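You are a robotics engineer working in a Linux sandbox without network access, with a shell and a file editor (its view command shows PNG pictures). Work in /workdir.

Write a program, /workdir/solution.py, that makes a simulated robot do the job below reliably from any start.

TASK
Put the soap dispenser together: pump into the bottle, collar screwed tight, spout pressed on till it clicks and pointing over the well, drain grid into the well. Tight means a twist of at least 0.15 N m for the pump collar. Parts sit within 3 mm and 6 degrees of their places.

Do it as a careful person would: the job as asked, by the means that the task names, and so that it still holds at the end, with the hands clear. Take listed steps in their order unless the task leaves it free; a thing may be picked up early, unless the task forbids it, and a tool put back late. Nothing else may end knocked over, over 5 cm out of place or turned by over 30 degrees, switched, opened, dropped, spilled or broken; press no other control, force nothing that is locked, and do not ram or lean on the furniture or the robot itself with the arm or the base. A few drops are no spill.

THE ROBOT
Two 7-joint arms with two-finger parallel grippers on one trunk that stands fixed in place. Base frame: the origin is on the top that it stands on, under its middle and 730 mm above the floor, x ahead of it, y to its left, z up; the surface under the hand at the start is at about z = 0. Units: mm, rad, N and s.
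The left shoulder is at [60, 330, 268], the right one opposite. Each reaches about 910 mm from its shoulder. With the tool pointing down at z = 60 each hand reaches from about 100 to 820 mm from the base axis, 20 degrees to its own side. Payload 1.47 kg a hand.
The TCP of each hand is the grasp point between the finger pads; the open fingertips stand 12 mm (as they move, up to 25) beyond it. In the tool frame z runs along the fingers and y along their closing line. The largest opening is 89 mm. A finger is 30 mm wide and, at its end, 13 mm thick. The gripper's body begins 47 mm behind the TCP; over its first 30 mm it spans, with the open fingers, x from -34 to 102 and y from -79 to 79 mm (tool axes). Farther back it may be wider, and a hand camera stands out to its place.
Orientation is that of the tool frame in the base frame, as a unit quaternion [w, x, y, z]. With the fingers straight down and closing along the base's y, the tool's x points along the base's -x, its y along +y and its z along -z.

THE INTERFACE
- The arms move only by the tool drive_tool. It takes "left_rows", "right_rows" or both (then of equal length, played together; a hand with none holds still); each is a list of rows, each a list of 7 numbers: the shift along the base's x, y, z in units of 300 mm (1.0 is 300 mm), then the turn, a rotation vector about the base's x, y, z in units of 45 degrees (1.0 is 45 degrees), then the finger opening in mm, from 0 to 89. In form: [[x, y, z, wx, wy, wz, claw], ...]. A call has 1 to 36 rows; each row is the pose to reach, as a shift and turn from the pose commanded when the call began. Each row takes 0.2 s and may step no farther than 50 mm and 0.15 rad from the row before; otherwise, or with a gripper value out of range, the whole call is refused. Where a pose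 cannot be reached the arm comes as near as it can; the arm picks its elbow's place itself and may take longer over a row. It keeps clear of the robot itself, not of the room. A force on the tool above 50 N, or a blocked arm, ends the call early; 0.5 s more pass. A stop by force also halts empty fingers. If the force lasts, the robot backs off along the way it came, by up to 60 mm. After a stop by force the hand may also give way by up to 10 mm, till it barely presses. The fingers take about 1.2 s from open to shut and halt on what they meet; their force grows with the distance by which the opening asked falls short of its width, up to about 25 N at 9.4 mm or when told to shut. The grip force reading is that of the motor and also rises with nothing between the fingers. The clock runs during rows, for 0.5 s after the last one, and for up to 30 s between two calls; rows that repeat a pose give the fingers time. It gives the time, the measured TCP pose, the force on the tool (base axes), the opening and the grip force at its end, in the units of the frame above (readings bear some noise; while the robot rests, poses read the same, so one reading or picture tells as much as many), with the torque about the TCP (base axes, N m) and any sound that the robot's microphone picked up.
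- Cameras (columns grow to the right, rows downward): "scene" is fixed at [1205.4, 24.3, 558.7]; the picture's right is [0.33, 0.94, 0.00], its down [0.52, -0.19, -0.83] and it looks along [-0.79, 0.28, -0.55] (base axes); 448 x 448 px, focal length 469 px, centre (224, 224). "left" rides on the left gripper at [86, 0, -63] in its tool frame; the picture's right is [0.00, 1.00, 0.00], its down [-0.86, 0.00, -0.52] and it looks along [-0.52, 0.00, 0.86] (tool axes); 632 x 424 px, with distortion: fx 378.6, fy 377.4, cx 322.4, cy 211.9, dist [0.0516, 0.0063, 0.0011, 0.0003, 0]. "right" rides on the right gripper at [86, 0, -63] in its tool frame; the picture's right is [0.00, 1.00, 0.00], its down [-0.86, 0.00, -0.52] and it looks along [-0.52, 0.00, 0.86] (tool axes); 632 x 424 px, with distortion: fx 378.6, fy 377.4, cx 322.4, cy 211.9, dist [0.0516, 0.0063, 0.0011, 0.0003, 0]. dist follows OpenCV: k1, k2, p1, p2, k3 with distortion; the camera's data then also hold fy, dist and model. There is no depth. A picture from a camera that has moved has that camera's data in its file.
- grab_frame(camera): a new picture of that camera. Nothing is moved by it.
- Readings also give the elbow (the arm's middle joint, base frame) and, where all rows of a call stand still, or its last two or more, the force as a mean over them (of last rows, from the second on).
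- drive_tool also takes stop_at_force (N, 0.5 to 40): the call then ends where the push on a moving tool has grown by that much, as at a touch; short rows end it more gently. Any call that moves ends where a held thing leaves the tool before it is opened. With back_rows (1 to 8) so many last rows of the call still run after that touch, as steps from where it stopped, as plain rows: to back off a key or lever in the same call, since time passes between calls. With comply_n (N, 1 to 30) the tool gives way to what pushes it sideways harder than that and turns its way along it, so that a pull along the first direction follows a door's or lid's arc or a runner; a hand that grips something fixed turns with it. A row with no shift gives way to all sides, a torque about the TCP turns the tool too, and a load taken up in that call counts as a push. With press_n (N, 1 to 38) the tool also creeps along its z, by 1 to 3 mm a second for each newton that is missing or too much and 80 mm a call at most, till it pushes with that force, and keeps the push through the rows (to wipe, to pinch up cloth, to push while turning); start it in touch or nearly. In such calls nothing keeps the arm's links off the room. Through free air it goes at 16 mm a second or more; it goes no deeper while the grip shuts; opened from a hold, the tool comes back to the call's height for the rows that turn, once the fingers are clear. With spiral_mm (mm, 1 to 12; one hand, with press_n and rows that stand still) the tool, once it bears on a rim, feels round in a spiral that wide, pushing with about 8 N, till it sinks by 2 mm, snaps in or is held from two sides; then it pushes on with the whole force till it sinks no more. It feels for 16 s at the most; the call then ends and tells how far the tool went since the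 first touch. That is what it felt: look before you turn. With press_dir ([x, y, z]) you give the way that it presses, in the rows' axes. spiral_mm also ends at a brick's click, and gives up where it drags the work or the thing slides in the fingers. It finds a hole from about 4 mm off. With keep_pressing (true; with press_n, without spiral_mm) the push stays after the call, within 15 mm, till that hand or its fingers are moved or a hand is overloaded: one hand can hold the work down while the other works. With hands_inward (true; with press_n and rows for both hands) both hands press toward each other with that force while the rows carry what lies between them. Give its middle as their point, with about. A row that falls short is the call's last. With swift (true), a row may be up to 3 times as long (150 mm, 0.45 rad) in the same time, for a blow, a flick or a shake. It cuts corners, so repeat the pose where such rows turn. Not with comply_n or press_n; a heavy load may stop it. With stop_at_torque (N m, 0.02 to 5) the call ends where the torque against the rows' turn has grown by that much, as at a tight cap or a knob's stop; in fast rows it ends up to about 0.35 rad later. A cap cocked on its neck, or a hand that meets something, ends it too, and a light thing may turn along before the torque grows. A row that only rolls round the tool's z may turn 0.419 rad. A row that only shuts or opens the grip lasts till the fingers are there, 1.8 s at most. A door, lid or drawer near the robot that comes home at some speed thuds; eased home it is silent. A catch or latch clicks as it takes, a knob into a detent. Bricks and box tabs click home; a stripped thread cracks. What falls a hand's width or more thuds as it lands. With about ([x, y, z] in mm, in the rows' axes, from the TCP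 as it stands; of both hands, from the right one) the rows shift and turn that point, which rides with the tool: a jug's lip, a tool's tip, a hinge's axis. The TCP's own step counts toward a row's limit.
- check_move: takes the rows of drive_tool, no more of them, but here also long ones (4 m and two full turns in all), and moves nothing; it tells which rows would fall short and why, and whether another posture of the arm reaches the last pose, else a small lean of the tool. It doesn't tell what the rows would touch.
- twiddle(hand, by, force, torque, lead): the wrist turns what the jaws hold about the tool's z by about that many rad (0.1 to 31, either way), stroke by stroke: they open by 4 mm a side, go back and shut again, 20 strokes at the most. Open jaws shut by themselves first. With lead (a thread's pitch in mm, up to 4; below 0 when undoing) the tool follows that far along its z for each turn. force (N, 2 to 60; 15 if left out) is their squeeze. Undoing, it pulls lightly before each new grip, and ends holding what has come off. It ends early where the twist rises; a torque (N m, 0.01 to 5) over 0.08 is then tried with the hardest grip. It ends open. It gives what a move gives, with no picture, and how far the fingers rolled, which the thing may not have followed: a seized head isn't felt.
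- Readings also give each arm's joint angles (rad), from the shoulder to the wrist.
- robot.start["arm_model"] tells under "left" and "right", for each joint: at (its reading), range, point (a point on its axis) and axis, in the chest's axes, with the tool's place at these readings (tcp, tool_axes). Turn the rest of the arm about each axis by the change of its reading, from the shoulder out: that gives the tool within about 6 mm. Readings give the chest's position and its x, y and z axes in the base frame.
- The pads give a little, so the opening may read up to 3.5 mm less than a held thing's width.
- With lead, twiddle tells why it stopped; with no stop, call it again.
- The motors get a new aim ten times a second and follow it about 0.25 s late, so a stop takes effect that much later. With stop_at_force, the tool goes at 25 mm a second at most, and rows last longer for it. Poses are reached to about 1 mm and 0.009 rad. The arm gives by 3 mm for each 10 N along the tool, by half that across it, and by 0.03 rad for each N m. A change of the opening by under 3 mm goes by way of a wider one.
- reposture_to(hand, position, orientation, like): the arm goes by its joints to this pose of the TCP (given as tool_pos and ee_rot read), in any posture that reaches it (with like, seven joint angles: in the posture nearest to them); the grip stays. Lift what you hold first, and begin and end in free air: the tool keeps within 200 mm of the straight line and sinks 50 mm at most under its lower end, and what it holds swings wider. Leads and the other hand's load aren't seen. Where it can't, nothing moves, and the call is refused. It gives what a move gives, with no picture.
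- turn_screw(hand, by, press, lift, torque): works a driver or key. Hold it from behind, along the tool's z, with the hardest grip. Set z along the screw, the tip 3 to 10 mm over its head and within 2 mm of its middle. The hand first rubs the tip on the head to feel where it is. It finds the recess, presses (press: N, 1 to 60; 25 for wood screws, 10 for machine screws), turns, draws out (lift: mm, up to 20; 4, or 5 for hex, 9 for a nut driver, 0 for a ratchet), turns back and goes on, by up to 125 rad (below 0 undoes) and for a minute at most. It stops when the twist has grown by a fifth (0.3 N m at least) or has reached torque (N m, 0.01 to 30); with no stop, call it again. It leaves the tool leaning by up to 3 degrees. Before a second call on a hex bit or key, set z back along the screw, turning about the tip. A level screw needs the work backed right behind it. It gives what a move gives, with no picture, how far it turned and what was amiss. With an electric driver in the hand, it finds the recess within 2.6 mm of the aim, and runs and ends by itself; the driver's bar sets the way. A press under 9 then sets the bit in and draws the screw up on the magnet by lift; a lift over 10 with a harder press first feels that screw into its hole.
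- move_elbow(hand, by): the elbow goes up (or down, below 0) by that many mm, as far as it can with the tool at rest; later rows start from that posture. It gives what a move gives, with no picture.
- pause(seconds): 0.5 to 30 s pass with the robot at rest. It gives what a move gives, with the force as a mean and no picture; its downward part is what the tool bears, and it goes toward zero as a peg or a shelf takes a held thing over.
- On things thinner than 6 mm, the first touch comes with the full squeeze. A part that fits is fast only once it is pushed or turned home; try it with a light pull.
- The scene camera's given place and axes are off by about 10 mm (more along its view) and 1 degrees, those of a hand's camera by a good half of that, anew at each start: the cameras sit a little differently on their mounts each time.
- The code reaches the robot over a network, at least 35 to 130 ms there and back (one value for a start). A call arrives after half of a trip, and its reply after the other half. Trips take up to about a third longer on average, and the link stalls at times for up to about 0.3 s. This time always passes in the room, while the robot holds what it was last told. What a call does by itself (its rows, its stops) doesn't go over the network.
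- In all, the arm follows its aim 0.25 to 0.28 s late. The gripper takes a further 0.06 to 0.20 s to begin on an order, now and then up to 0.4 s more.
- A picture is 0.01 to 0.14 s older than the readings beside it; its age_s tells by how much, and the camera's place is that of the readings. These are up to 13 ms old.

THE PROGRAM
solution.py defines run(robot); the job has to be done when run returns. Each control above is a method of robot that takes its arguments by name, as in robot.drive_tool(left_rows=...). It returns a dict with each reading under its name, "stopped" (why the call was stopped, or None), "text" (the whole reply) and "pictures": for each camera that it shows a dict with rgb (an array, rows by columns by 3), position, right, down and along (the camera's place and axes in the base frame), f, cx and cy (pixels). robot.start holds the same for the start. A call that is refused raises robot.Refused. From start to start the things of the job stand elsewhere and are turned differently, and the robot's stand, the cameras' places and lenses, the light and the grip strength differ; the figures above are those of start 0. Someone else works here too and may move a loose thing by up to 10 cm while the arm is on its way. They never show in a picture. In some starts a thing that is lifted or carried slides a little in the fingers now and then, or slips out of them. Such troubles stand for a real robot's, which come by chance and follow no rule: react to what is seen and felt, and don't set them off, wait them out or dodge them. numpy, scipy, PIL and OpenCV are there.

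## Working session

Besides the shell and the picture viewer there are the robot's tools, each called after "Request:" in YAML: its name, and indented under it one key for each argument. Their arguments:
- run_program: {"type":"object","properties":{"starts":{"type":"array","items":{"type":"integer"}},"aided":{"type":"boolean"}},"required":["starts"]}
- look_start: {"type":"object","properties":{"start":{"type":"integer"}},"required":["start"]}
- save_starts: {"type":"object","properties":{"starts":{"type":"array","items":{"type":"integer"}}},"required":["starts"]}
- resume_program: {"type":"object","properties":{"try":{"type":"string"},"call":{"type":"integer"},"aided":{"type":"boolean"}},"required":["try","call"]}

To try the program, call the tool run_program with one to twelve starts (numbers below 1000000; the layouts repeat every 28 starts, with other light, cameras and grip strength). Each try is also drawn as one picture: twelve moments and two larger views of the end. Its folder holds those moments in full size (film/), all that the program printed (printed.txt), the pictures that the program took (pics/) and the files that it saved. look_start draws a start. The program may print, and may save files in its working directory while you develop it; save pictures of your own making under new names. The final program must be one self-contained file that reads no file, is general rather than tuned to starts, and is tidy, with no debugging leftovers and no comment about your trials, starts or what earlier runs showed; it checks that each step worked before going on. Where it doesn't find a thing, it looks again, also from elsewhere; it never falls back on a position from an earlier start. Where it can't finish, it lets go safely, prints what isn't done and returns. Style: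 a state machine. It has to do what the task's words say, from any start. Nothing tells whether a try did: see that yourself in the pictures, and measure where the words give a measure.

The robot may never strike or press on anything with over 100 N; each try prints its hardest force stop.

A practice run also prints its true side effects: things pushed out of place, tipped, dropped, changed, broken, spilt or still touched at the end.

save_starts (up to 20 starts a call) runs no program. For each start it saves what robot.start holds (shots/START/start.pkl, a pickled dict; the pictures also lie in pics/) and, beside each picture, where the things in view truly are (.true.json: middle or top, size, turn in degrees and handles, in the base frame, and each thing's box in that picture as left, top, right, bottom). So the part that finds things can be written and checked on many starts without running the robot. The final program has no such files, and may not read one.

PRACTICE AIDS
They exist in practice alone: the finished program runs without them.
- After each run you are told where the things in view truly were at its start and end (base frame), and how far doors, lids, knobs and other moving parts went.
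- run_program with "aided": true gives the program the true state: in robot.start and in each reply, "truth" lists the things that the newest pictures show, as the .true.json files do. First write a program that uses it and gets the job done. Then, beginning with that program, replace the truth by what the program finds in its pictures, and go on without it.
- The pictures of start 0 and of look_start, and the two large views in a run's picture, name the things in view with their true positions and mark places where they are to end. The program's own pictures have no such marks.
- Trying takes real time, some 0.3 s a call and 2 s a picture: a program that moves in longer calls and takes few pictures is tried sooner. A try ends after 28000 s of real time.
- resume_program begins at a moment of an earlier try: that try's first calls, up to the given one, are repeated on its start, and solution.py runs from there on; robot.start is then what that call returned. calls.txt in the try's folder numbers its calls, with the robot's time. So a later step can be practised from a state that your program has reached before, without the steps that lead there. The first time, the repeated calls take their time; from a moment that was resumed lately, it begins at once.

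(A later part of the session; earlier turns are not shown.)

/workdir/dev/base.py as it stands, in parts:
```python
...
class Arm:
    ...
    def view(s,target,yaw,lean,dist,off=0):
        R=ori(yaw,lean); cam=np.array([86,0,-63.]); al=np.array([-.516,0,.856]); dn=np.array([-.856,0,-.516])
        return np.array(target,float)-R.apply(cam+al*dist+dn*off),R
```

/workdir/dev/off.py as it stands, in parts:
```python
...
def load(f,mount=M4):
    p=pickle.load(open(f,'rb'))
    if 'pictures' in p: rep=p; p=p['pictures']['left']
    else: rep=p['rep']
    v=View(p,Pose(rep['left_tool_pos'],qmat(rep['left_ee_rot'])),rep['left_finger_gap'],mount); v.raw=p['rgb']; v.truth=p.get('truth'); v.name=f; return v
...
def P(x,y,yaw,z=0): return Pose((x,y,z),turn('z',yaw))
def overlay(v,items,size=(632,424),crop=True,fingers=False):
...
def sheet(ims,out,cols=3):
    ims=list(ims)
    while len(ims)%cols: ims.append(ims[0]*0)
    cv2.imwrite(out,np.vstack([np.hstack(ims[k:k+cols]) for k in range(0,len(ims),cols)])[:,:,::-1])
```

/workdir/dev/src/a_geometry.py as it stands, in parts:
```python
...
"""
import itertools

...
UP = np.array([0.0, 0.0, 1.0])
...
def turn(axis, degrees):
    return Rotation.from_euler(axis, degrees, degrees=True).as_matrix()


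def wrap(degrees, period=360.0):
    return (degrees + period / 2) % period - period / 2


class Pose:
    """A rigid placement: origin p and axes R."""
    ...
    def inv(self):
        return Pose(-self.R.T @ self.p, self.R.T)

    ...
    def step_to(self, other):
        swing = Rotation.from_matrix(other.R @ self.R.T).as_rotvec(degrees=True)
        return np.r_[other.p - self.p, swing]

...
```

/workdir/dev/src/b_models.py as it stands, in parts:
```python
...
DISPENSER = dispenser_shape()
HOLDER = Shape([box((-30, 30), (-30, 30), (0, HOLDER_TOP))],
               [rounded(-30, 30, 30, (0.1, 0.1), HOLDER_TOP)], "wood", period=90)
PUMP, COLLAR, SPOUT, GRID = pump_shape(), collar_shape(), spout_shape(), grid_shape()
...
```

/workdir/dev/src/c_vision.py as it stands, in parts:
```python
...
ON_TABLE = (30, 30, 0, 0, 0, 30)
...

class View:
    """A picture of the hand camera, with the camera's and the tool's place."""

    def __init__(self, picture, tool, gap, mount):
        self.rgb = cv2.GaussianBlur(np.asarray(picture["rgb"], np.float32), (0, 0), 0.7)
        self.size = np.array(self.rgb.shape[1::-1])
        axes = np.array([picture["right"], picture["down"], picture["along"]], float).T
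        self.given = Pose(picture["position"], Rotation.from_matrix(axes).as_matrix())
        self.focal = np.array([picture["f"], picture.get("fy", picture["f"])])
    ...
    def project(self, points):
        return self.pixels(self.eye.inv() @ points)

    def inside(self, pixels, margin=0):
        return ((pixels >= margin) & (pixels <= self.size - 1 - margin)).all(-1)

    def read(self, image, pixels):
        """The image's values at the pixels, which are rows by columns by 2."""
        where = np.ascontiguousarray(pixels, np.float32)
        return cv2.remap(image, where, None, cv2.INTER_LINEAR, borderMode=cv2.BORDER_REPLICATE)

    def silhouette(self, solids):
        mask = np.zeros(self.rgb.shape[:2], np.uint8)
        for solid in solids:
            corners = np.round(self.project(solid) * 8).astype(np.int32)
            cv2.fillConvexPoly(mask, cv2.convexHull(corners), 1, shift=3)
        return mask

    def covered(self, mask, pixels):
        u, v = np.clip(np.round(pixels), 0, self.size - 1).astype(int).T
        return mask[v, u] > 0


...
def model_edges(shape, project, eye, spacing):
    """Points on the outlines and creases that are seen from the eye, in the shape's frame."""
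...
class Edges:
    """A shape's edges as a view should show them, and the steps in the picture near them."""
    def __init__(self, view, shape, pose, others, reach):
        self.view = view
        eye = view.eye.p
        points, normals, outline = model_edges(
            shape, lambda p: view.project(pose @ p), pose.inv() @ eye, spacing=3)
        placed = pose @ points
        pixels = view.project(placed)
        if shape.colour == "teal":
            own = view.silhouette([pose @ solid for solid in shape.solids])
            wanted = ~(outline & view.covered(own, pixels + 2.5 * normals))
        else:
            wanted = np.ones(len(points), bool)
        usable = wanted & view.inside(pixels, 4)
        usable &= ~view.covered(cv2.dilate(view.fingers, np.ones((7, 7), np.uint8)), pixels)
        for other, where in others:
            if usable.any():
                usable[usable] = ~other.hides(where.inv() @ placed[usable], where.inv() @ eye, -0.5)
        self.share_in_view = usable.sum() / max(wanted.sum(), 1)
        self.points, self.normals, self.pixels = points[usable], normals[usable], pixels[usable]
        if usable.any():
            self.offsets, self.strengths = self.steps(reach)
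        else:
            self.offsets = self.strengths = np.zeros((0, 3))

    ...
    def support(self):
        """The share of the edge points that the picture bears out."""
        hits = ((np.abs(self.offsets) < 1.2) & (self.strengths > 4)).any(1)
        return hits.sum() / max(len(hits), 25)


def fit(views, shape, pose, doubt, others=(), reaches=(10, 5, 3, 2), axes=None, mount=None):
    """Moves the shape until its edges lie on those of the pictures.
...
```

View /workdir/dev/a.png

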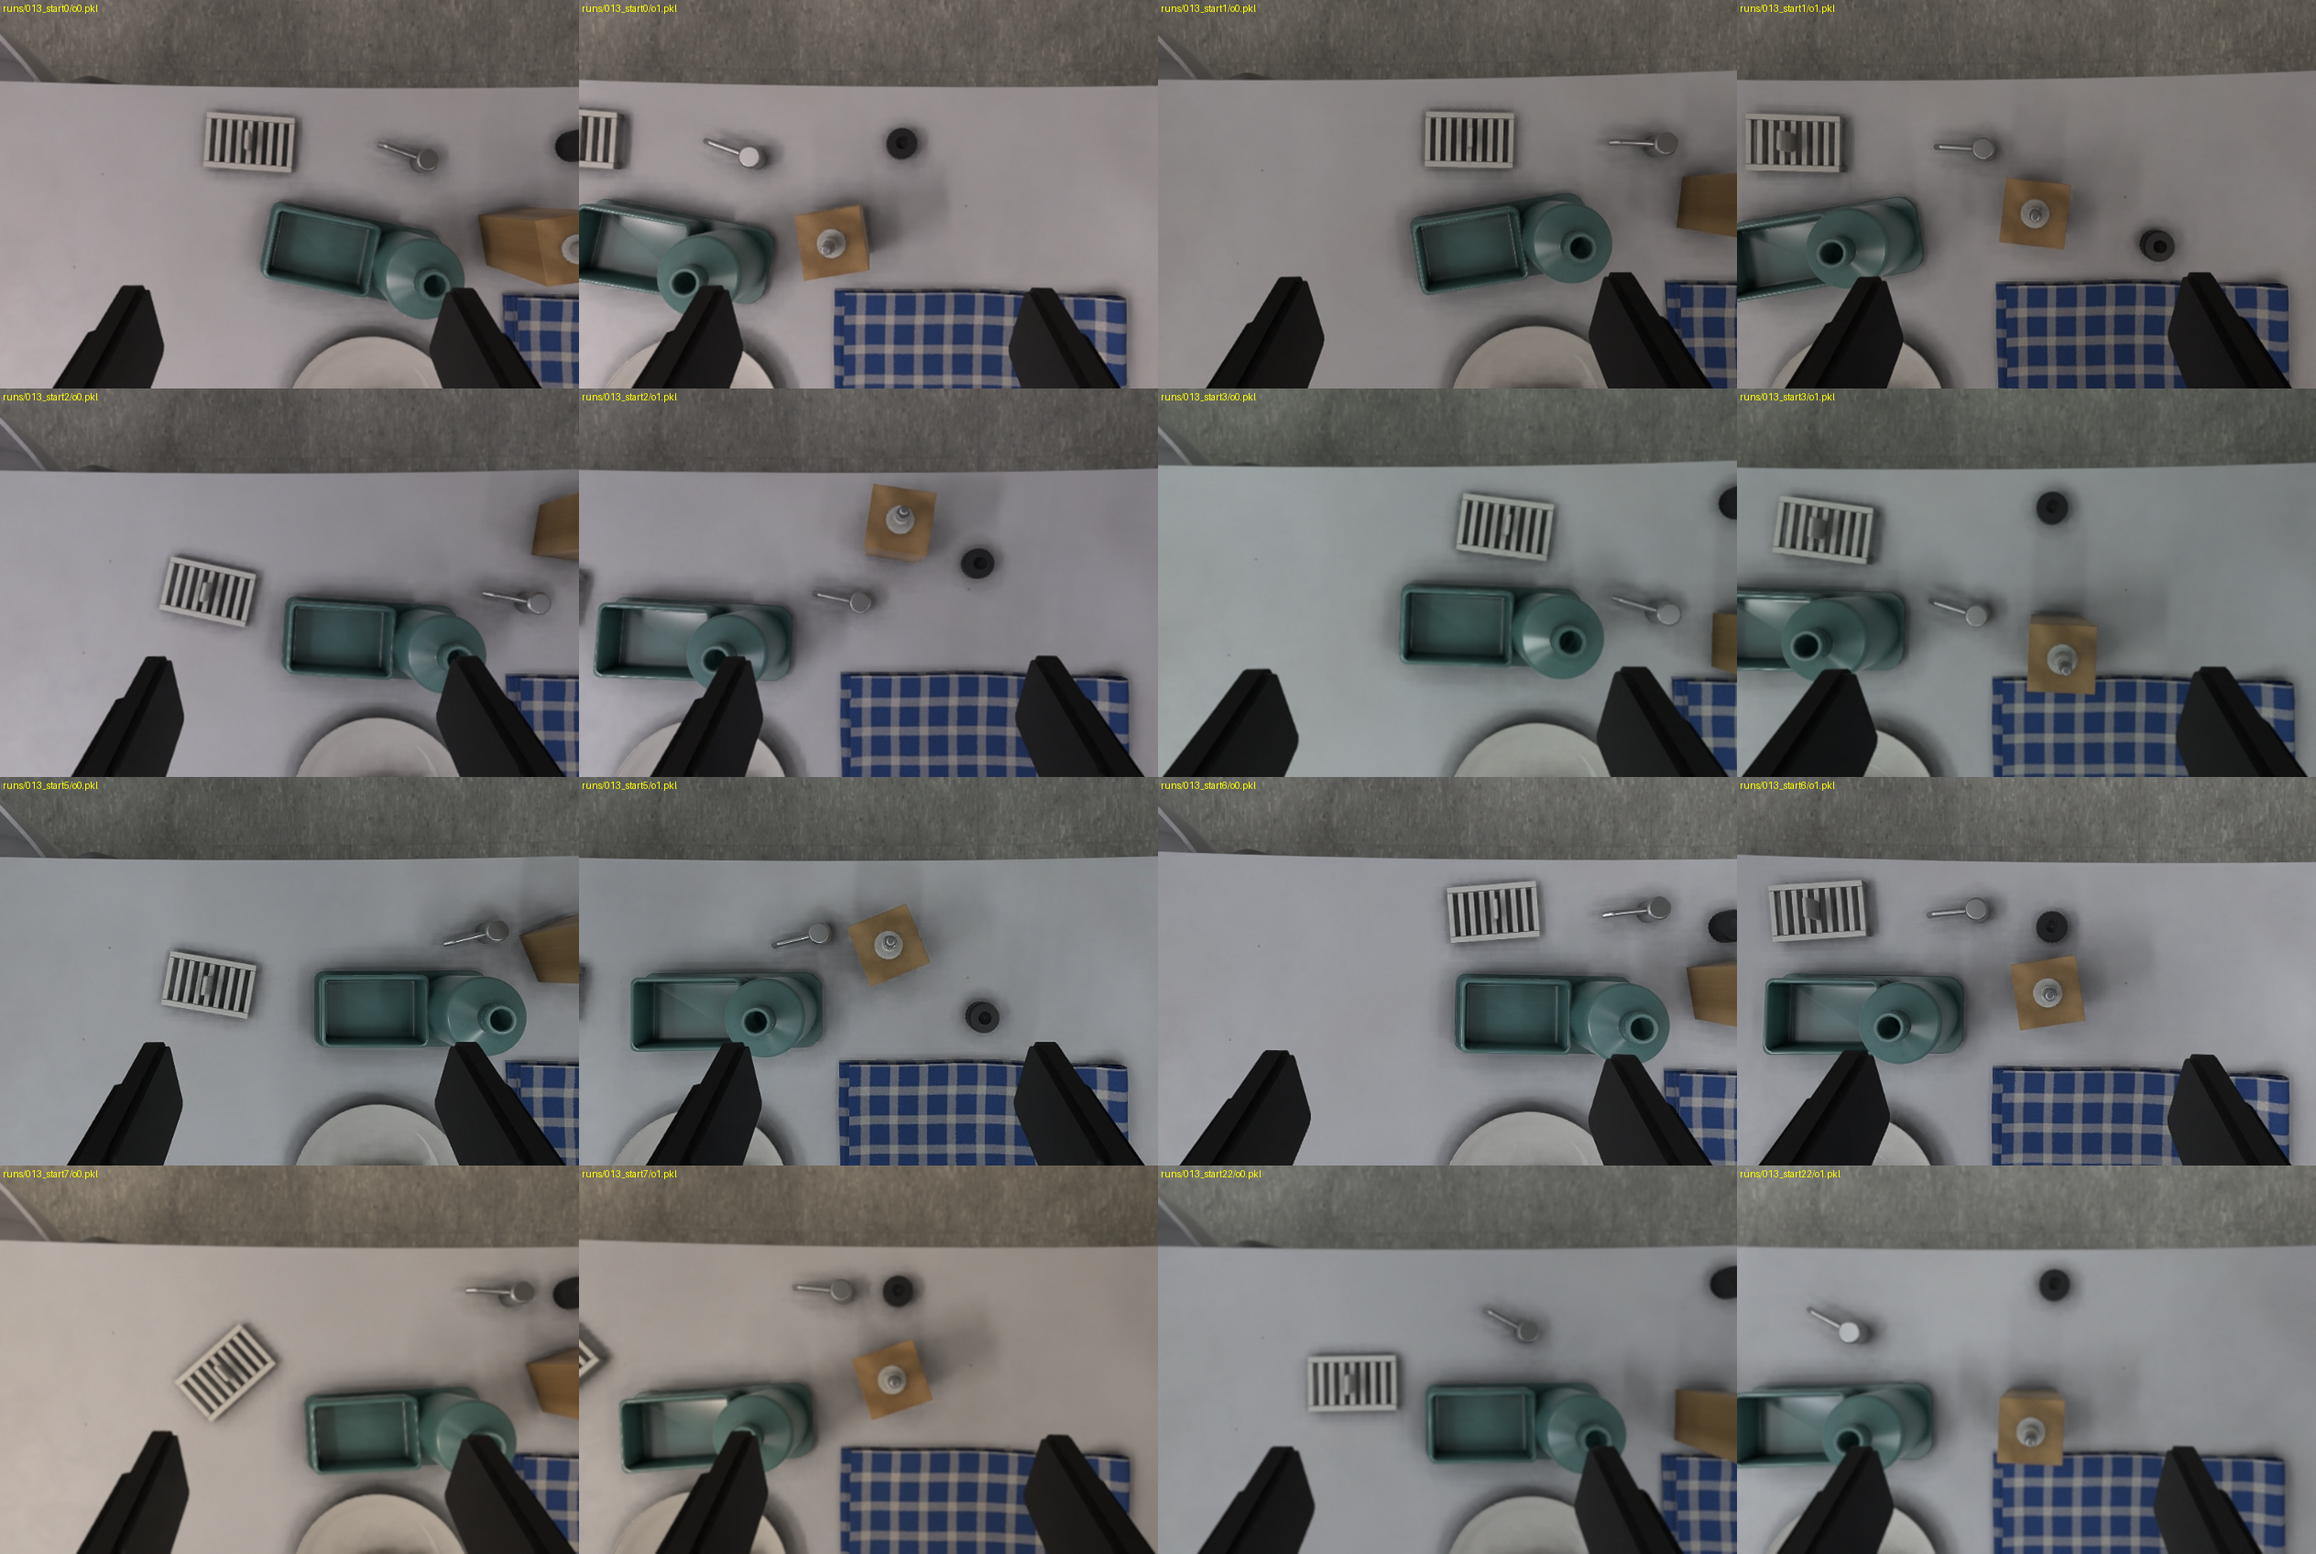

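```bash
cd /workdir; cat >> dev/off.py <<'EOF'
def cal13(s):
    a=pickle.load(open('dev/cal13.pkl','rb'))[s]; return Pose(a[0],a[1]),Pose(a[2],a[3])
EOF
cat > dev/t5.py <<'EOF'
exec(open('dev/off.py').read())
ims=[]
for s,n in ((2,'c3'),(2,'n1'),(7,'c1'),(7,'n2')):
    p,m=cal13(s); ims.append(overlay(load(f'runs/013_start{s}/{n}.pkl',m),[(DISPENSER,p,())],size=(900,560)))
sheet(ims,'dev/a.png',2)
EOF
python dev/t5.py
```

```text
(no output)
```

View /workdir/dev/a.png

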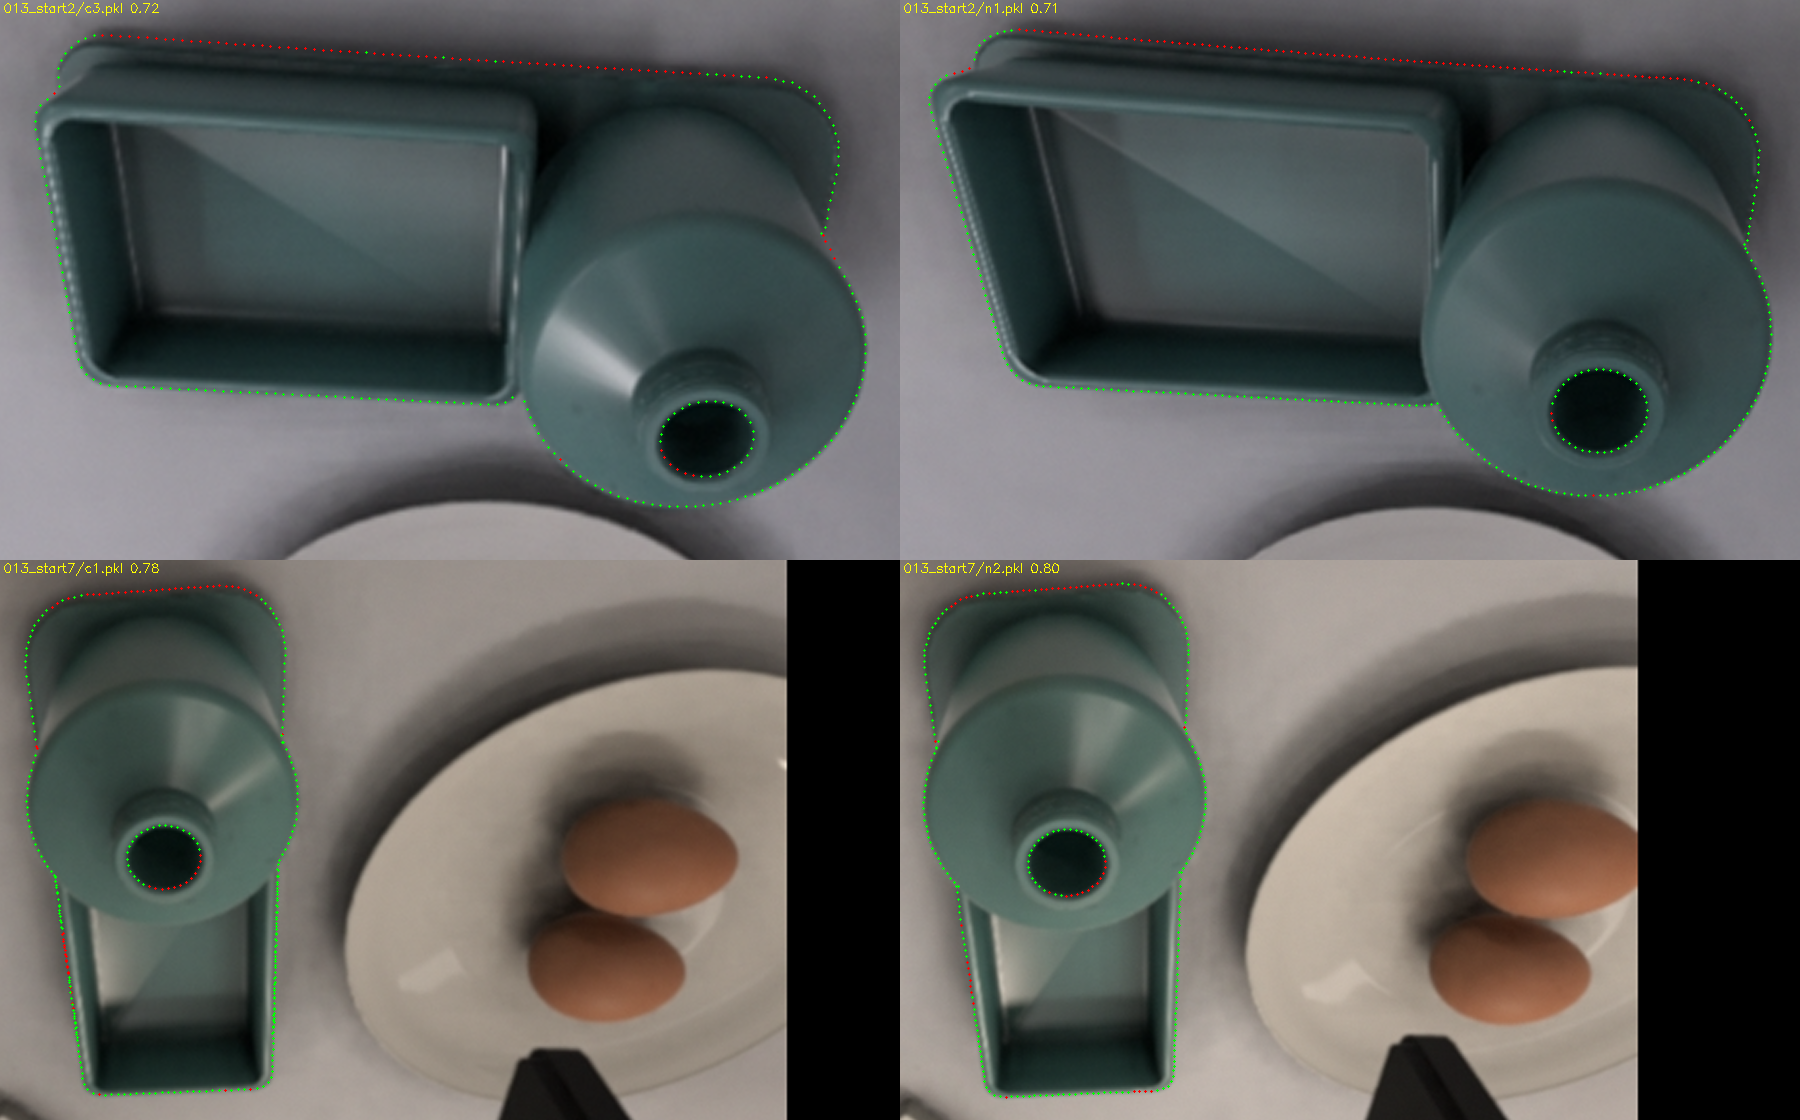

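```bash
cd /workdir; cat > dev/t6.py <<'EOF'
exec(open('dev/off.py').read())
for s in (0,1,2,3,5,6,7,22):
    p,m=cal13(s); v=load(f'runs/013_start{s}/o1.pkl',m); T={t['name']:t for t in v.truth}
    g=v.rgb.mean(2); lo,hi=np.percentile(g,[55,90]); white=np.median(v.rgb[(g>lo)&(g<hi)],0); n=v.rgb/white
    row=[]
    for name,sh in (('soap dispenser',DISPENSER),('pump holder',HOLDER),('pump collar',COLLAR),('pump spout',SPOUT)):
        t=T[name]; q=P(*t['centre'][:2],t['yaw'])
        if sh is SPOUT: q=q@Pose((-22.5,0,0))
        mk=cv2.erode(v.silhouette([q@x for x in sh.solids]),np.ones((3,3)))&(1-v.fingers)
        c=n[mk>0]; L=c.mean(1); a=(c[:,0]-c[:,1])/(L+.1); b=(c[:,1]-c[:,2])/(L+.1)
        row.append('%s L%s rg%s gb%s'%(name[-6:],np.percentile(L,[10,50,90]),np.percentile(a,[10,50,90]),np.percentile(b,[10,50,90])))
    if s in (0,3,7,22): print(s,white); print('\n'.join(row))
    if s==0:
        for nm,(u,w) in dict(floor=(300,40),blue=(420,332),table=(550,200)).items(): print(nm,n[w,u])
EOF
python dev/t6.py
```

```text
0 [148.9  141.02 141.73]
penser L[0.22 0.52 0.8 ] rg[-0.33 -0.17 -0.08] gb[0.   0.02 0.04]
holder L[0.55 0.64 0.77] rg[0.02 0.21 0.22] gb[0.05 0.26 0.28]
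collar L[0.16 0.24 0.27] rg[-0.01  0.    0.02] gb[-0.02 -0.01  0.  ]
 spout L[0.52 1.06 1.25] rg[-0.01 -0.    0.01] gb[-0.    0.    0.02]
floor [0.69 0.68 0.63]
blue [0.24 0.36 0.62]
table [1.02 1.01 1.02]
3 [123.04 128.61 128.8 ]
penser L[0.31 0.53 0.79] rg[-0.28 -0.19 -0.1 ] gb[0.01 0.02 0.03]
holder L[0.53 0.62 0.73] rg[0.02 0.2  0.22] gb[0.06 0.27 0.28]
collar L[0.18 0.24 0.3 ] rg[-0.04 -0.02 -0.  ] gb[-0.02 -0.01  0.  ]
 spout L[0.55 0.86 1.04] rg[-0.01 -0.    0.  ] gb[0.   0.01 0.02]
7 [145.45 137.48 131.08]
penser L[0.24 0.55 0.76] rg[-0.3  -0.17 -0.09] gb[0.01 0.03 0.05]
holder L[0.56 0.63 0.8 ] rg[0.02 0.22 0.24] gb[0.05 0.29 0.3 ]
collar L[0.17 0.23 0.29] rg[-0.01  0.    0.02] gb[-0.01  0.01  0.02]
 spout L[0.59 0.67 0.92] rg[-0.01 -0.    0.01] gb[0.   0.01 0.02]
22 [140.9  143.27 146.76]
penser L[0.25 0.55 0.76] rg[-0.33 -0.18 -0.09] gb[0.01 0.02 0.04]
holder L[0.58 0.65 0.75] rg[0.02 0.2  0.22] gb[0.05 0.27 0.28]
collar L[0.19 0.27 0.36] rg[-0.03 -0.01  0.  ] gb[-0.02 -0.    0.01]
 spout L[0.53 1.02 1.27] rg[-0.01 -0.    0.  ] gb[-0.    0.01  0.02]
```

```bash
cd /workdir; python - <<'EOF'
s=open('dev/src/c_vision.py').read()
s=s.replace('''    def covered(self, mask, pixels):''','''    def coloured(self, colour):
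        """The pixels that a thing of this colour may show, with the table taken as white."""
        grey = self.rgb.mean(2)
        low, high = np.percentile(grey, [55, 90])
        red, green, blue = np.moveaxis(self.rgb / np.median(self.rgb[(grey >= low) & (grey <= high)], 0), 2, 0)
        light = (red + green + blue) / 3
        warm, yellow = (red - green) / (light + 0.1), (green - blue) / (light + 0.1)
        plain = (np.abs(warm) < 0.07) & (np.abs(yellow) < 0.1)
        masks = {"teal": (warm < -0.06) & (yellow > -0.1), "wood": (warm > 0.1) & (yellow > 0.12),
                 "black": plain & (light < 0.48), "pale": plain & (light > 0.55), "metal": plain & (light > 0.4)}
        return (masks[colour] & (self.fingers == 0)).astype(np.uint8)

    def covered(self, mask, pixels):''')
s+='''
def credit(view, shape, pose, others=()):
    """How well the view shows the shape at that pose, from 0 to 1."""
    edges = Edges(view, shape, pose, others, 2)
    area = (view.silhouette([pose @ solid for solid in shape.solids]) > 0) & (view.fingers == 0)
    colour = view.coloured(shape.colour)[area].sum() / max(area.sum(), 1)
    return edges.support() * min(1.0, colour / 0.5) * min(1.0, edges.share_in_view / 0.5)


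def direction_maps(view, allowed, xs, ys, z):
    """For eight directions, where the picture laid out on the plane at z has an edge across it."""
    cell = xs[1] - xs[0]
    plane = np.stack(np.broadcast_arrays(xs[None, :], ys[:, None], z), axis=-1)
    pixels = view.project(plane.reshape(-1, 3)).reshape(len(ys), len(xs), 2)
    blur = 0.4 * cell * view.focal[0] / max(view.eye.p[2] - z, 50)
    flat = view.read(cv2.GaussianBlur(view.rgb, (0, 0), blur), pixels)
    slope = (cv2.Sobel(flat, -1, 1, 0) + 1j * cv2.Sobel(flat, -1, 0, 1)) / 4
    tensor = (slope ** 2).sum(2)
    field = tensor / (np.abs(tensor) + 14.0 ** 2) * view.read(allowed, pixels) * view.inside(pixels, 2)
    answers = [np.maximum((field * np.exp(-1j * np.pi * k / 4)).real, 0).astype(np.float32) for k in range(8)]
    maps = np.array([cv2.blur(cv2.dilate(answer ** 2, np.ones((2, 2))), (2, 2), anchor=(0, 0)) for answer in answers])
    return maps - 0.7 * maps.mean(0)


def candidates(view, shape, rest, centre, span, count=4):
    """The likeliest poses of a shape that rests so, within span (x, y) of the centre."""
    extent = np.linalg.norm((rest @ shape.corners)[:, :2], axis=1).max()
    cell = np.clip(extent / 36, 1.5, 3.0)
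    margin = int(extent / cell) + 2
    xs, ys = (c + cell * np.arange(-int(s / cell) - margin, int(s / cell) + margin + 1) for c, s in zip(centre, span))

    def from_above(points):
        points = rest @ points
        return points[:, :2] * 400 / (400 - points[:, 2:])

    points, normals, _ = model_edges(shape, from_above, rest.inv() @ (400 * UP), spacing=cell)
    chosen = np.linspace(0, len(points) - 1, 90).astype(int)
    points, across = rest @ points[chosen], np.degrees(np.arctan2(*normals[chosen].T[::-1]))
    levels = np.round(points[:, 2] / 6)
    allowed = cv2.dilate(view.coloured(shape.colour), np.ones((7, 7))) & (1 - cv2.dilate(view.fingers, np.ones((7, 7))))
    maps = {level: direction_maps(view, allowed.astype(np.float32), xs, ys, points[levels == level, 2].mean())
            for level in set(levels)}
    period = shape.period if abs(rest.R[2, 2]) > 0.999 else 360
    rows, columns = len(ys) - 2 * margin, len(xs) - 2 * margin
    best, best_yaw = np.zeros((2, rows, columns), np.float32)
    for yaw in np.arange(0, max(period, 1), 5):
        score = np.zeros_like(best)
        cells = np.round((points @ turn("z", yaw).T)[:, :2] / cell).astype(int) + margin
        for (i, j), level, direction in zip(cells, levels, np.round((across + yaw) / 22.5).astype(int) % 8):
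            score += maps[level][direction, j:j + rows, i:i + columns]
        best_yaw[score > best] = yaw
        best = np.maximum(best, score)
    peaks = np.argwhere((best == cv2.dilate(best, np.ones((7, 7)))) & (best > 0.08 * len(points)))
    peaks = sorted(peaks, key=lambda peak: -best[tuple(peak)])[:count]
    return [Pose((xs[i + margin], ys[j + margin], 0), turn("z", best_yaw[j, i])) @ rest for j, i in peaks]


def detect(view, shape, rests, centre, span, others=()):
    """The best pose of the shape in the view and its credit."""
    found = [(0.0, None)]
    for rest in rests:
        for pose in candidates(view, shape, rest, centre, span):
            pose, _ = fit([view], shape, pose, ON_TABLE, others, reaches=(6, 4, 2))
            found.append((credit(view, shape, pose, others), pose))
    return max(found, key=lambda entry: entry[0])

'''
open('dev/src/c_vision.py','w').write(s)
EOF
cat >> dev/off.py <<'EOF'
NAMES={'soap dispenser':DISPENSER,'pump holder':HOLDER,'pump collar':COLLAR,'pump spout':SPOUT,'drain grid':GRID}
def tpose(t):
    q=P(*t['centre'][:2],t['yaw'],t['foot_top_z'][0])
    return q@Pose((-22.5,0,0)) if t['name']=='pump spout' else q
EOF
cat > dev/t7.py <<'EOF'
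exec(open('dev/off.py').read())
for s in (0,1,2,3,5,6,7,22):
    p,m=cal13(s)
    for n,cy in (('o0',390),('o1',100)):
        v=load(f'runs/013_start{s}/{n}.pkl',m); T={t['name']:t for nn in('o0','o1') for t in load(f'runs/013_start{s}/{nn}.pkl',m).truth}; row=[]
        for name,sh in NAMES.items():
            t0=time.time(); res=[]
            for q in candidates(v,sh,Pose(),(660,cy),(170,280)):
                q,_=fit([v],sh,q,ON_TABLE,reaches=(6,4,2)); e=tpose(T[name]).step_to(q)
                ok=np.hypot(*e[:2])<3 and (sh.period==0 or abs(wrap(e[5],sh.period))<4)
                res.append(('*' if ok else '')+'%.2f'%credit(v,sh,q))
            row.append('%s %.1fs %s'%(name[-4:],time.time()-t0,' '.join(res)))
        print(s,n,' | '.join(row))
EOF
python dev/t7.py
```

```text
0 o0 nser 0.7s *0.98 0.38 0.43 0.50 | lder 0.4s 0.36 *0.94 0.33 0.00 | llar 0.4s 0.49 0.44 0.34 0.31 | pout 0.8s 0.49 *0.94 0.58 0.57 | grid 0.5s *1.00 0.88 0.30 0.31
0 o1 nser 0.6s *0.88 0.60 0.59 0.49 | lder 0.3s *0.96 0.41 0.46 0.42 | llar 0.3s *1.00 0.05 0.10 0.03 | pout 0.8s *0.84 0.39 0.27 0.35 | grid 0.5s 0.38 0.19 0.25 0.16
1 o0 nser 0.5s *1.00 0.49 0.44 0.39 | lder 0.3s 0.37 0.00 0.00 0.00 | llar 0.2s 0.53 0.46 0.57 0.34 | pout 0.6s *0.82 0.49 0.54 0.52 | grid 0.4s *1.00 0.89 0.91 0.31
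1 o1 nser 0.6s *0.99 0.49 0.62 0.71 | lder 0.4s *1.00 0.42 0.41 0.39 | llar 0.3s *1.00 0.38 0.33 0.36 | pout 0.6s *0.93 0.53 0.53 0.43 | grid 0.4s *0.98 0.97 0.69 0.58
2 o0 nser 0.5s *0.99 0.43 0.33 0.47 | lder 0.3s 0.22 0.00 0.00 0.09 | llar 0.3s 0.25 0.24 0.39 0.38 | pout 0.7s 0.86 0.38 0.52 0.48 | grid 0.5s *1.00 0.90 0.87 0.79
2 o1 nser 0.4s *0.98 0.55 0.42 0.53 | lder 0.3s *0.99 0.48 0.41 0.39 | llar 0.2s *1.00 0.04 0.11 0.01 | pout 0.5s 0.29 *0.79 0.29 0.29 | grid 0.3s 0.22 0.24 0.31 0.17
3 o0 nser 0.4s *0.96 0.49 0.30 0.44 | lder 0.3s 0.23 0.13 0.00 0.00 | llar 0.3s 0.44 0.31 0.31 0.42 | pout 0.6s *0.77 0.49 0.53 0.53 | grid 0.4s *1.00 0.30 0.26 0.23
3 o1 nser 0.5s *0.88 0.36 0.61 0.54 | lder 0.3s *0.96 0.60 0.56 0.38 | llar 0.2s *0.94 0.42 0.23 0.22 | pout 0.7s *0.76 0.48 0.46 0.41 | grid 0.5s *0.95 0.88 0.70 0.25
5 o0 nser 0.5s *0.98 0.42 0.32 0.42 | lder 0.3s 0.27 0.27 0.00 0.00 | llar 0.2s 0.32 0.38 0.33 0.31 | pout 0.6s *0.72 0.57 0.53 0.54 | grid 0.3s *0.99 0.93 0.47 0.26
5 o1 nser 0.4s *0.87 0.58 0.56 0.49 | lder 0.4s *1.00 0.42 0.43 0.44 | llar 0.3s *1.00 0.03 0.14 0.09 | pout 0.6s *0.92 0.34 0.22 0.32 | grid 0.4s 0.17 0.25 0.29 0.19
6 o0 nser 0.6s *0.99 0.49 0.37 0.53 | lder 0.3s 0.26 0.29 0.00 0.00 | llar 0.3s 0.46 0.36 0.49 0.43 | pout 0.6s *0.90 0.58 0.53 0.53 | grid 0.3s *0.99 0.27 0.31 0.31
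6 o1 nser 0.6s *0.96 0.54 0.61 0.49 | lder 0.4s *1.00 0.41 0.42 0.40 | llar 0.3s *0.90 0.45 0.40 0.36 | pout 0.8s *0.89 0.58 0.50 0.24 | grid 0.5s *0.92 0.86 0.55 0.16
7 o0 nser 0.7s *0.93 0.43 0.36 0.02 | lder 0.4s 0.23 0.21 0.00 0.00 | llar 0.3s 0.23 0.37 0.26 0.32 | pout 0.8s *0.83 0.63 0.57 0.55 | grid 0.5s *0.99 0.90 0.87 0.28
7 o1 nser 0.5s *0.72 0.54 0.27 0.45 | lder 0.3s *1.00 0.43 0.42 0.36 | llar 0.2s *1.00 0.04 0.12 0.03 | pout 0.5s 0.34 *0.73 0.33 0.29 | grid 0.3s 0.18 0.21 0.15 0.14
22 o0 nser 0.4s *0.96 0.46 0.40 0.01 | lder 0.3s 0.50 0.18 0.00 0.00 | llar 0.2s 0.17 0.20 0.14 0.24 | pout 0.6s 0.64 0.45 0.49 0.65 | grid 0.3s *0.94 0.91 0.79 0.80
22 o1 nser 0.5s *0.83 0.47 0.63 0.31 | lder 0.4s *0.92 0.74 0.51 0.37 | llar 0.3s *0.96 0.06 0.01 0.02 | pout 0.7s *0.81 0.36 0.31 0.32 | grid 0.4s 0.29 0.18 0.19 0.12
```

```bash
cd /workdir; cat > dev/t8.py <<'EOF'
exec(open('dev/off.py').read())
ims=[]
for s in (0,2,3,5,7,22):
    p,m=cal13(s)
    for n,cy in (('o0',390),('o1',100)):
        v=load(f'runs/013_start{s}/{n}.pkl',m); T={t['name']:t for t in v.truth}; q=tpose(T['pump spout'])
        q2,_=fit([v],SPOUT,q,ON_TABLE,reaches=(6,4,2)); print(s,n,q.step_to(q2)[[0,1,5]])
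        ims.append(overlay(v,[(SPOUT,q2,())],size=(480,320)))
sheet(ims,'dev/a.png',4)
EOF
python dev/t8.py
```

```text
0 o0 [ 0.16  0.21 -1.8 ]
0 o1 [ 0.24 -0.54 -1.55]
2 o0 [-0.31 -0.44 -1.5 ]
2 o1 [ 0.05  0.11 -0.71]
3 o0 [ 0.09  1.04 -1.34]
3 o1 [-0.34  0.13 -0.99]
5 o0 [ 0.35 -0.83  0.45]
5 o1 [-0.05 -0.32 -0.28]
7 o0 [0.25 0.18 1.64]
7 o1 [0.4  0.47 1.67]
22 o0 [ 0.57  1.11 -2.32]
22 o1 [ 0.8  -0.14 -0.64]
```

View /workdir/dev/a.png

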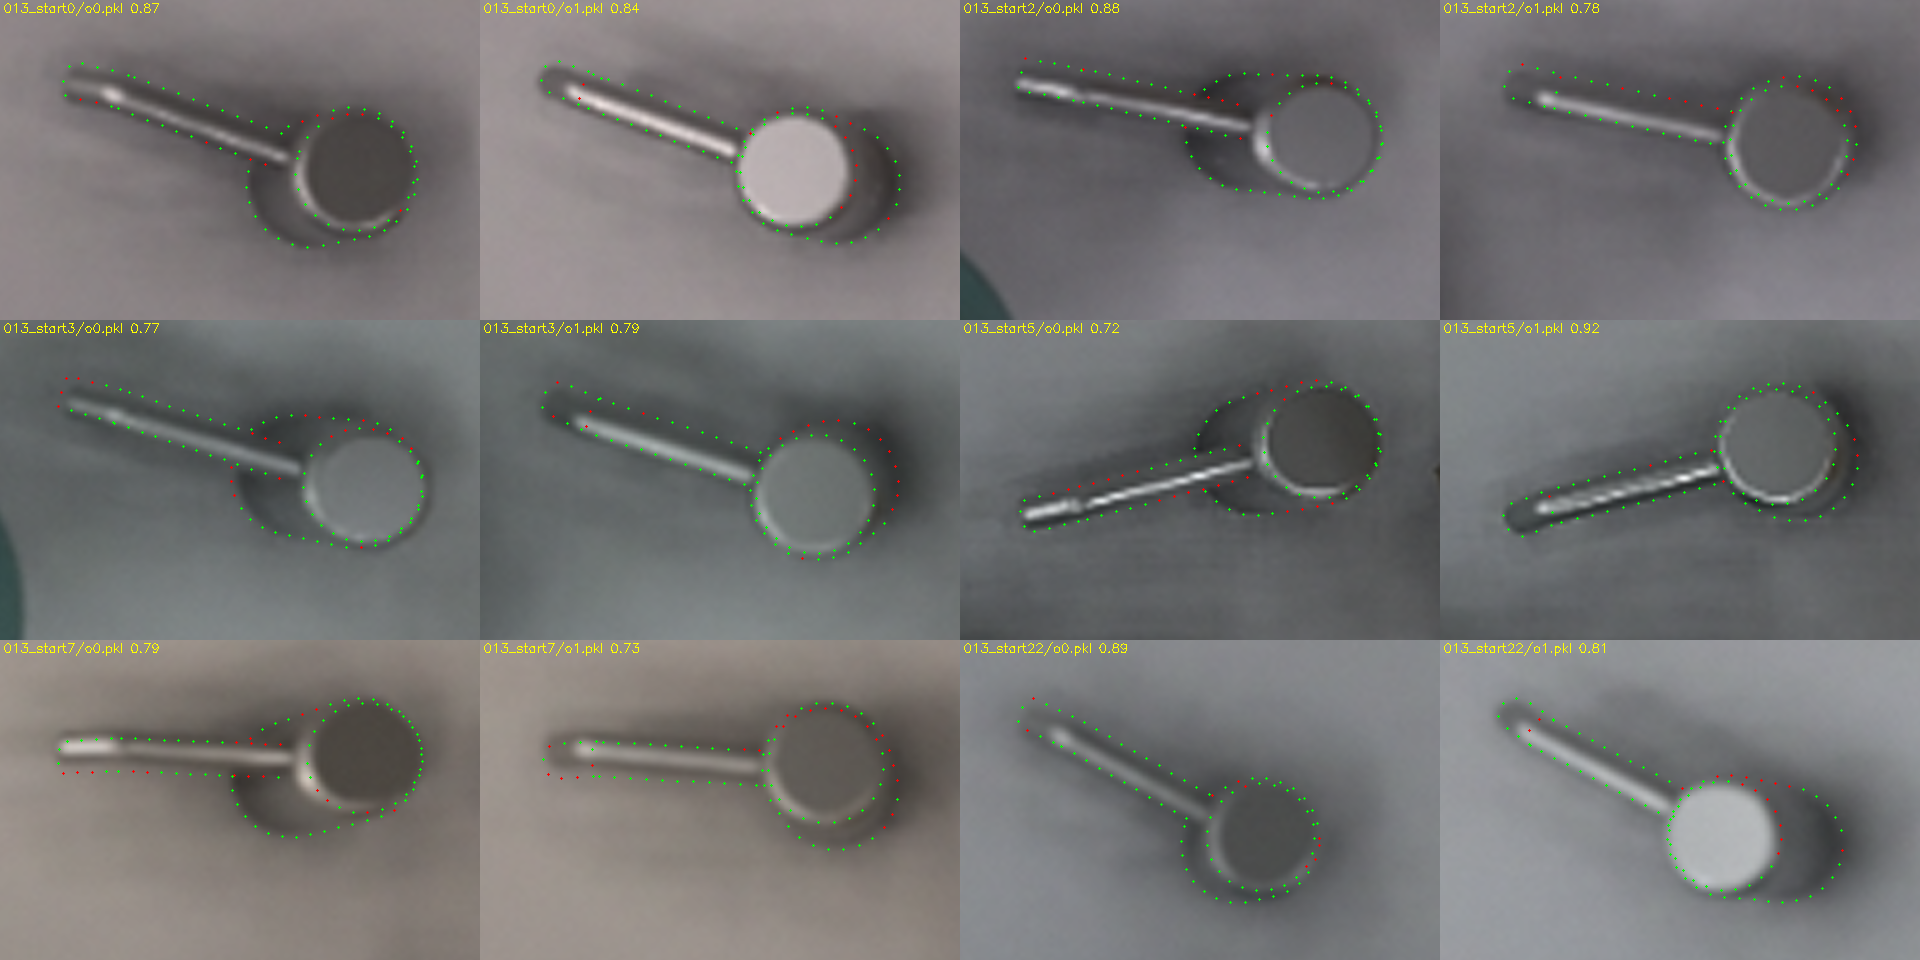

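```bash
cd /workdir; python - <<'EOF'
s=open('dev/src/c_vision.py').read()
a=s.index('    def coloured(self, colour):'); b=s.index('    def covered(self, mask, pixels):')
s=s[:a]+'''    @functools.cached_property
    def colours(self):
        """For each colour the pixels that a thing of it may show, with the table taken as white."""
        grey = self.rgb.mean(2)
        low, high = np.percentile(grey, [55, 90])
        white = np.median(self.rgb[(grey >= low) & (grey <= high)], axis=0)
        red, green, blue = np.moveaxis(self.rgb / white, 2, 0)
        light = (red + green + blue) / 3
        warm, yellow = (red - green) / (light + 0.1), (green - blue) / (light + 0.1)
        plain = (np.abs(warm) < 0.07) & (np.abs(yellow) < 0.1)
        masks = {"teal": (warm < -0.06) & (yellow > -0.1), "wood": (warm > 0.1) & (yellow > 0.12),
                 "black": plain & (light < 0.5), "pale": plain & (light > 0.5), "metal": plain & (light > 0.3)}
        return {colour: mask.astype(np.uint8) for colour, mask in masks.items()}

    @functools.cached_property
    def table(self):
        """The part of the picture that the smooth, pale table top spans."""
        grey = self.rgb.mean(2)
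        grain = cv2.blur(np.abs(cv2.blur(grey, (3, 3)) - cv2.blur(grey, (7, 7))), (11, 11))
        pale = self.colours["pale"] > 0
        smooth = pale & (grain < 2 * np.percentile(grain[pale], 25))
        patches, _ = cv2.findContours(smooth.astype(np.uint8), cv2.RETR_EXTERNAL, cv2.CHAIN_APPROX_SIMPLE)
        patches = [patch for patch in patches if cv2.contourArea(patch) > 2500]
        mask = np.zeros(grey.shape, np.uint8)
        if patches:
            cv2.fillConvexPoly(mask, cv2.convexHull(np.vstack(patches)), 1)
        return grown(mask, 14)

'''+s[b:]
s=s.replace('''class View:''','''def grown(mask, pixels):
    return cv2.dilate(mask, np.ones((2 * pixels + 1, 2 * pixels + 1), np.uint8))


class View:''')
s=s.replace("cv2.dilate(view.fingers, np.ones((7, 7), np.uint8))","grown(view.fingers, 3)")
s=s.replace("view.coloured(shape.colour)[area]","view.colours[shape.colour][area]")
s=s.replace("def candidates(view, shape, rest, centre, span, count=4):","def candidates(view, shape, rest, centre, span, others, count=5):")
s=s.replace('''    allowed = cv2.dilate(view.coloured(shape.colour), np.ones((7, 7))) & (1 - cv2.dilate(view.fingers, np.ones((7, 7))))
''','''    taken = view.silhouette([where @ solid for other, where in others for solid in other.solids]) | view.fingers
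    allowed = grown(view.colours[shape.colour], 3) & (1 - grown(taken, 3))
    if shape.colour not in ("teal", "wood"):
        allowed &= view.table
''')
s=s.replace("candidates(view, shape, rest, centre, span):","candidates(view, shape, rest, centre, span, others):")
open('dev/src/c_vision.py','w').write(s)
s=open('dev/src/a_geometry.py').read()
s=s.replace("import itertools","import functools\nimport itertools")
open('dev/src/a_geometry.py','w').write(s)
EOF
cat > dev/t7.py <<'EOF'
exec(open('dev/off.py').read())
ims=[]
for s in (0,1,2,3,5,6,7,22):
    p,m=cal13(s)
    for n,cy in (('o0',390),('o1',100)):
        v=load(f'runs/013_start{s}/{n}.pkl',m); T={t['name']:t for nn in('o0','o1') for t in load(f'runs/013_start{s}/{nn}.pkl',m).truth}; row=[]; oth=[]
        ims.append(cv2.resize(v.raw*(v.table[...,None]>0),(474,318)))
        for name in ('soap dispenser','pump holder','drain grid','pump collar','pump spout'):
            sh=NAMES[name]; res=[]
            for q in candidates(v,sh,Pose(),(660,cy),(170,280),oth):
                q,_=fit([v],sh,q,ON_TABLE,oth,reaches=(6,4,2)); e=tpose(T[name]).step_to(q)
                ok=np.hypot(*e[:2])<3 and (sh.period==0 or abs(wrap(e[5],sh.period))<4)
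                res.append(('*' if ok else '')+'%.2f'%credit(v,sh,q,oth))
            row.append('%s %s'%(name[-4:],' '.join(res))); oth.append((sh,tpose(T[name])))
        print(s,n,' | '.join(row[2:]))
sheet(ims,'dev/a.png',4)
EOF
python dev/t7.py
```

```text
0 o0 grid *1.00 0.88 0.30 0.25 0.31 | llar 0.42 0.04 0.13 0.20 0.06 | pout *0.94 0.32 0.30 0.28 0.37
0 o1 grid 0.41 0.20 0.25 0.16 0.22 | llar *1.00 0.12 0.03 0.04 0.02 | pout *0.84 0.39 0.27 0.37 0.24
1 o0 grid *1.00 0.89 0.91 0.22 0.19 | llar 0.23 0.05 0.15 | pout *0.82 0.43 0.30 0.56 0.30
1 o1 grid *0.98 0.97 0.69 0.58 0.17 | llar *1.00 0.06 0.05 0.02 0.08 | pout *0.93 0.30 0.33 0.31 0.38
2 o0 grid *1.00 0.90 0.87 0.79 0.72 | llar 0.06 0.05 0.16 0.15 0.26 | pout 0.86 0.47 0.38 0.49 0.55
2 o1 grid 0.22 0.24 0.31 0.14 0.16 | llar *1.00 0.12 0.02 0.01 | pout 0.29 *0.79 0.29 0.29 0.24
3 o0 grid *1.00 0.30 0.23 0.26 0.28 | llar 0.20 0.03 0.11 0.11 0.07 | pout *0.77 0.39 0.32 0.36 0.30
3 o1 grid *0.95 0.88 0.70 0.25 0.23 | llar *0.94 0.08 0.11 0.00 | pout *0.76 0.33 0.30 0.29 0.28
5 o0 grid *0.99 0.93 0.26 0.25 0.36 | llar 0.41 0.31 0.04 0.08 0.16 | pout *0.72 0.57 0.63 0.47 0.36
5 o1 grid 0.18 0.26 0.29 0.20 0.22 | llar *1.00 0.20 0.10 0.07 0.02 | pout *0.92 0.37 0.25 0.32 0.32
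6 o0 grid *0.99 0.27 0.31 0.31 0.32 | llar 0.07 0.09 0.12 0.07 0.03 | pout *0.90 0.55 0.47 0.36 0.34
6 o1 grid *0.92 0.86 0.55 0.16 0.25 | llar *0.90 0.06 0.01 0.05 0.04 | pout *0.89 0.25 0.24 0.30 0.42
7 o0 grid *0.99 0.90 0.87 0.28 0.30 | llar 0.31 0.33 0.14 0.05 | pout *0.83 0.31 0.51 0.64 0.42
7 o1 grid 0.18 0.21 0.16 0.14 0.13 | llar *1.00 0.14 0.04 0.03 0.04 | pout 0.37 *0.73 0.33 0.29 0.27
22 o0 grid *0.94 0.91 0.79 0.80 0.68 | llar  | pout *0.89 0.29 0.33 0.32 0.30
22 o1 grid 0.29 0.19 0.20 0.17 0.15 | llar *0.96 0.07 0.02 0.01 0.15 | pout *0.81 0.36 0.31 0.32 0.28
```

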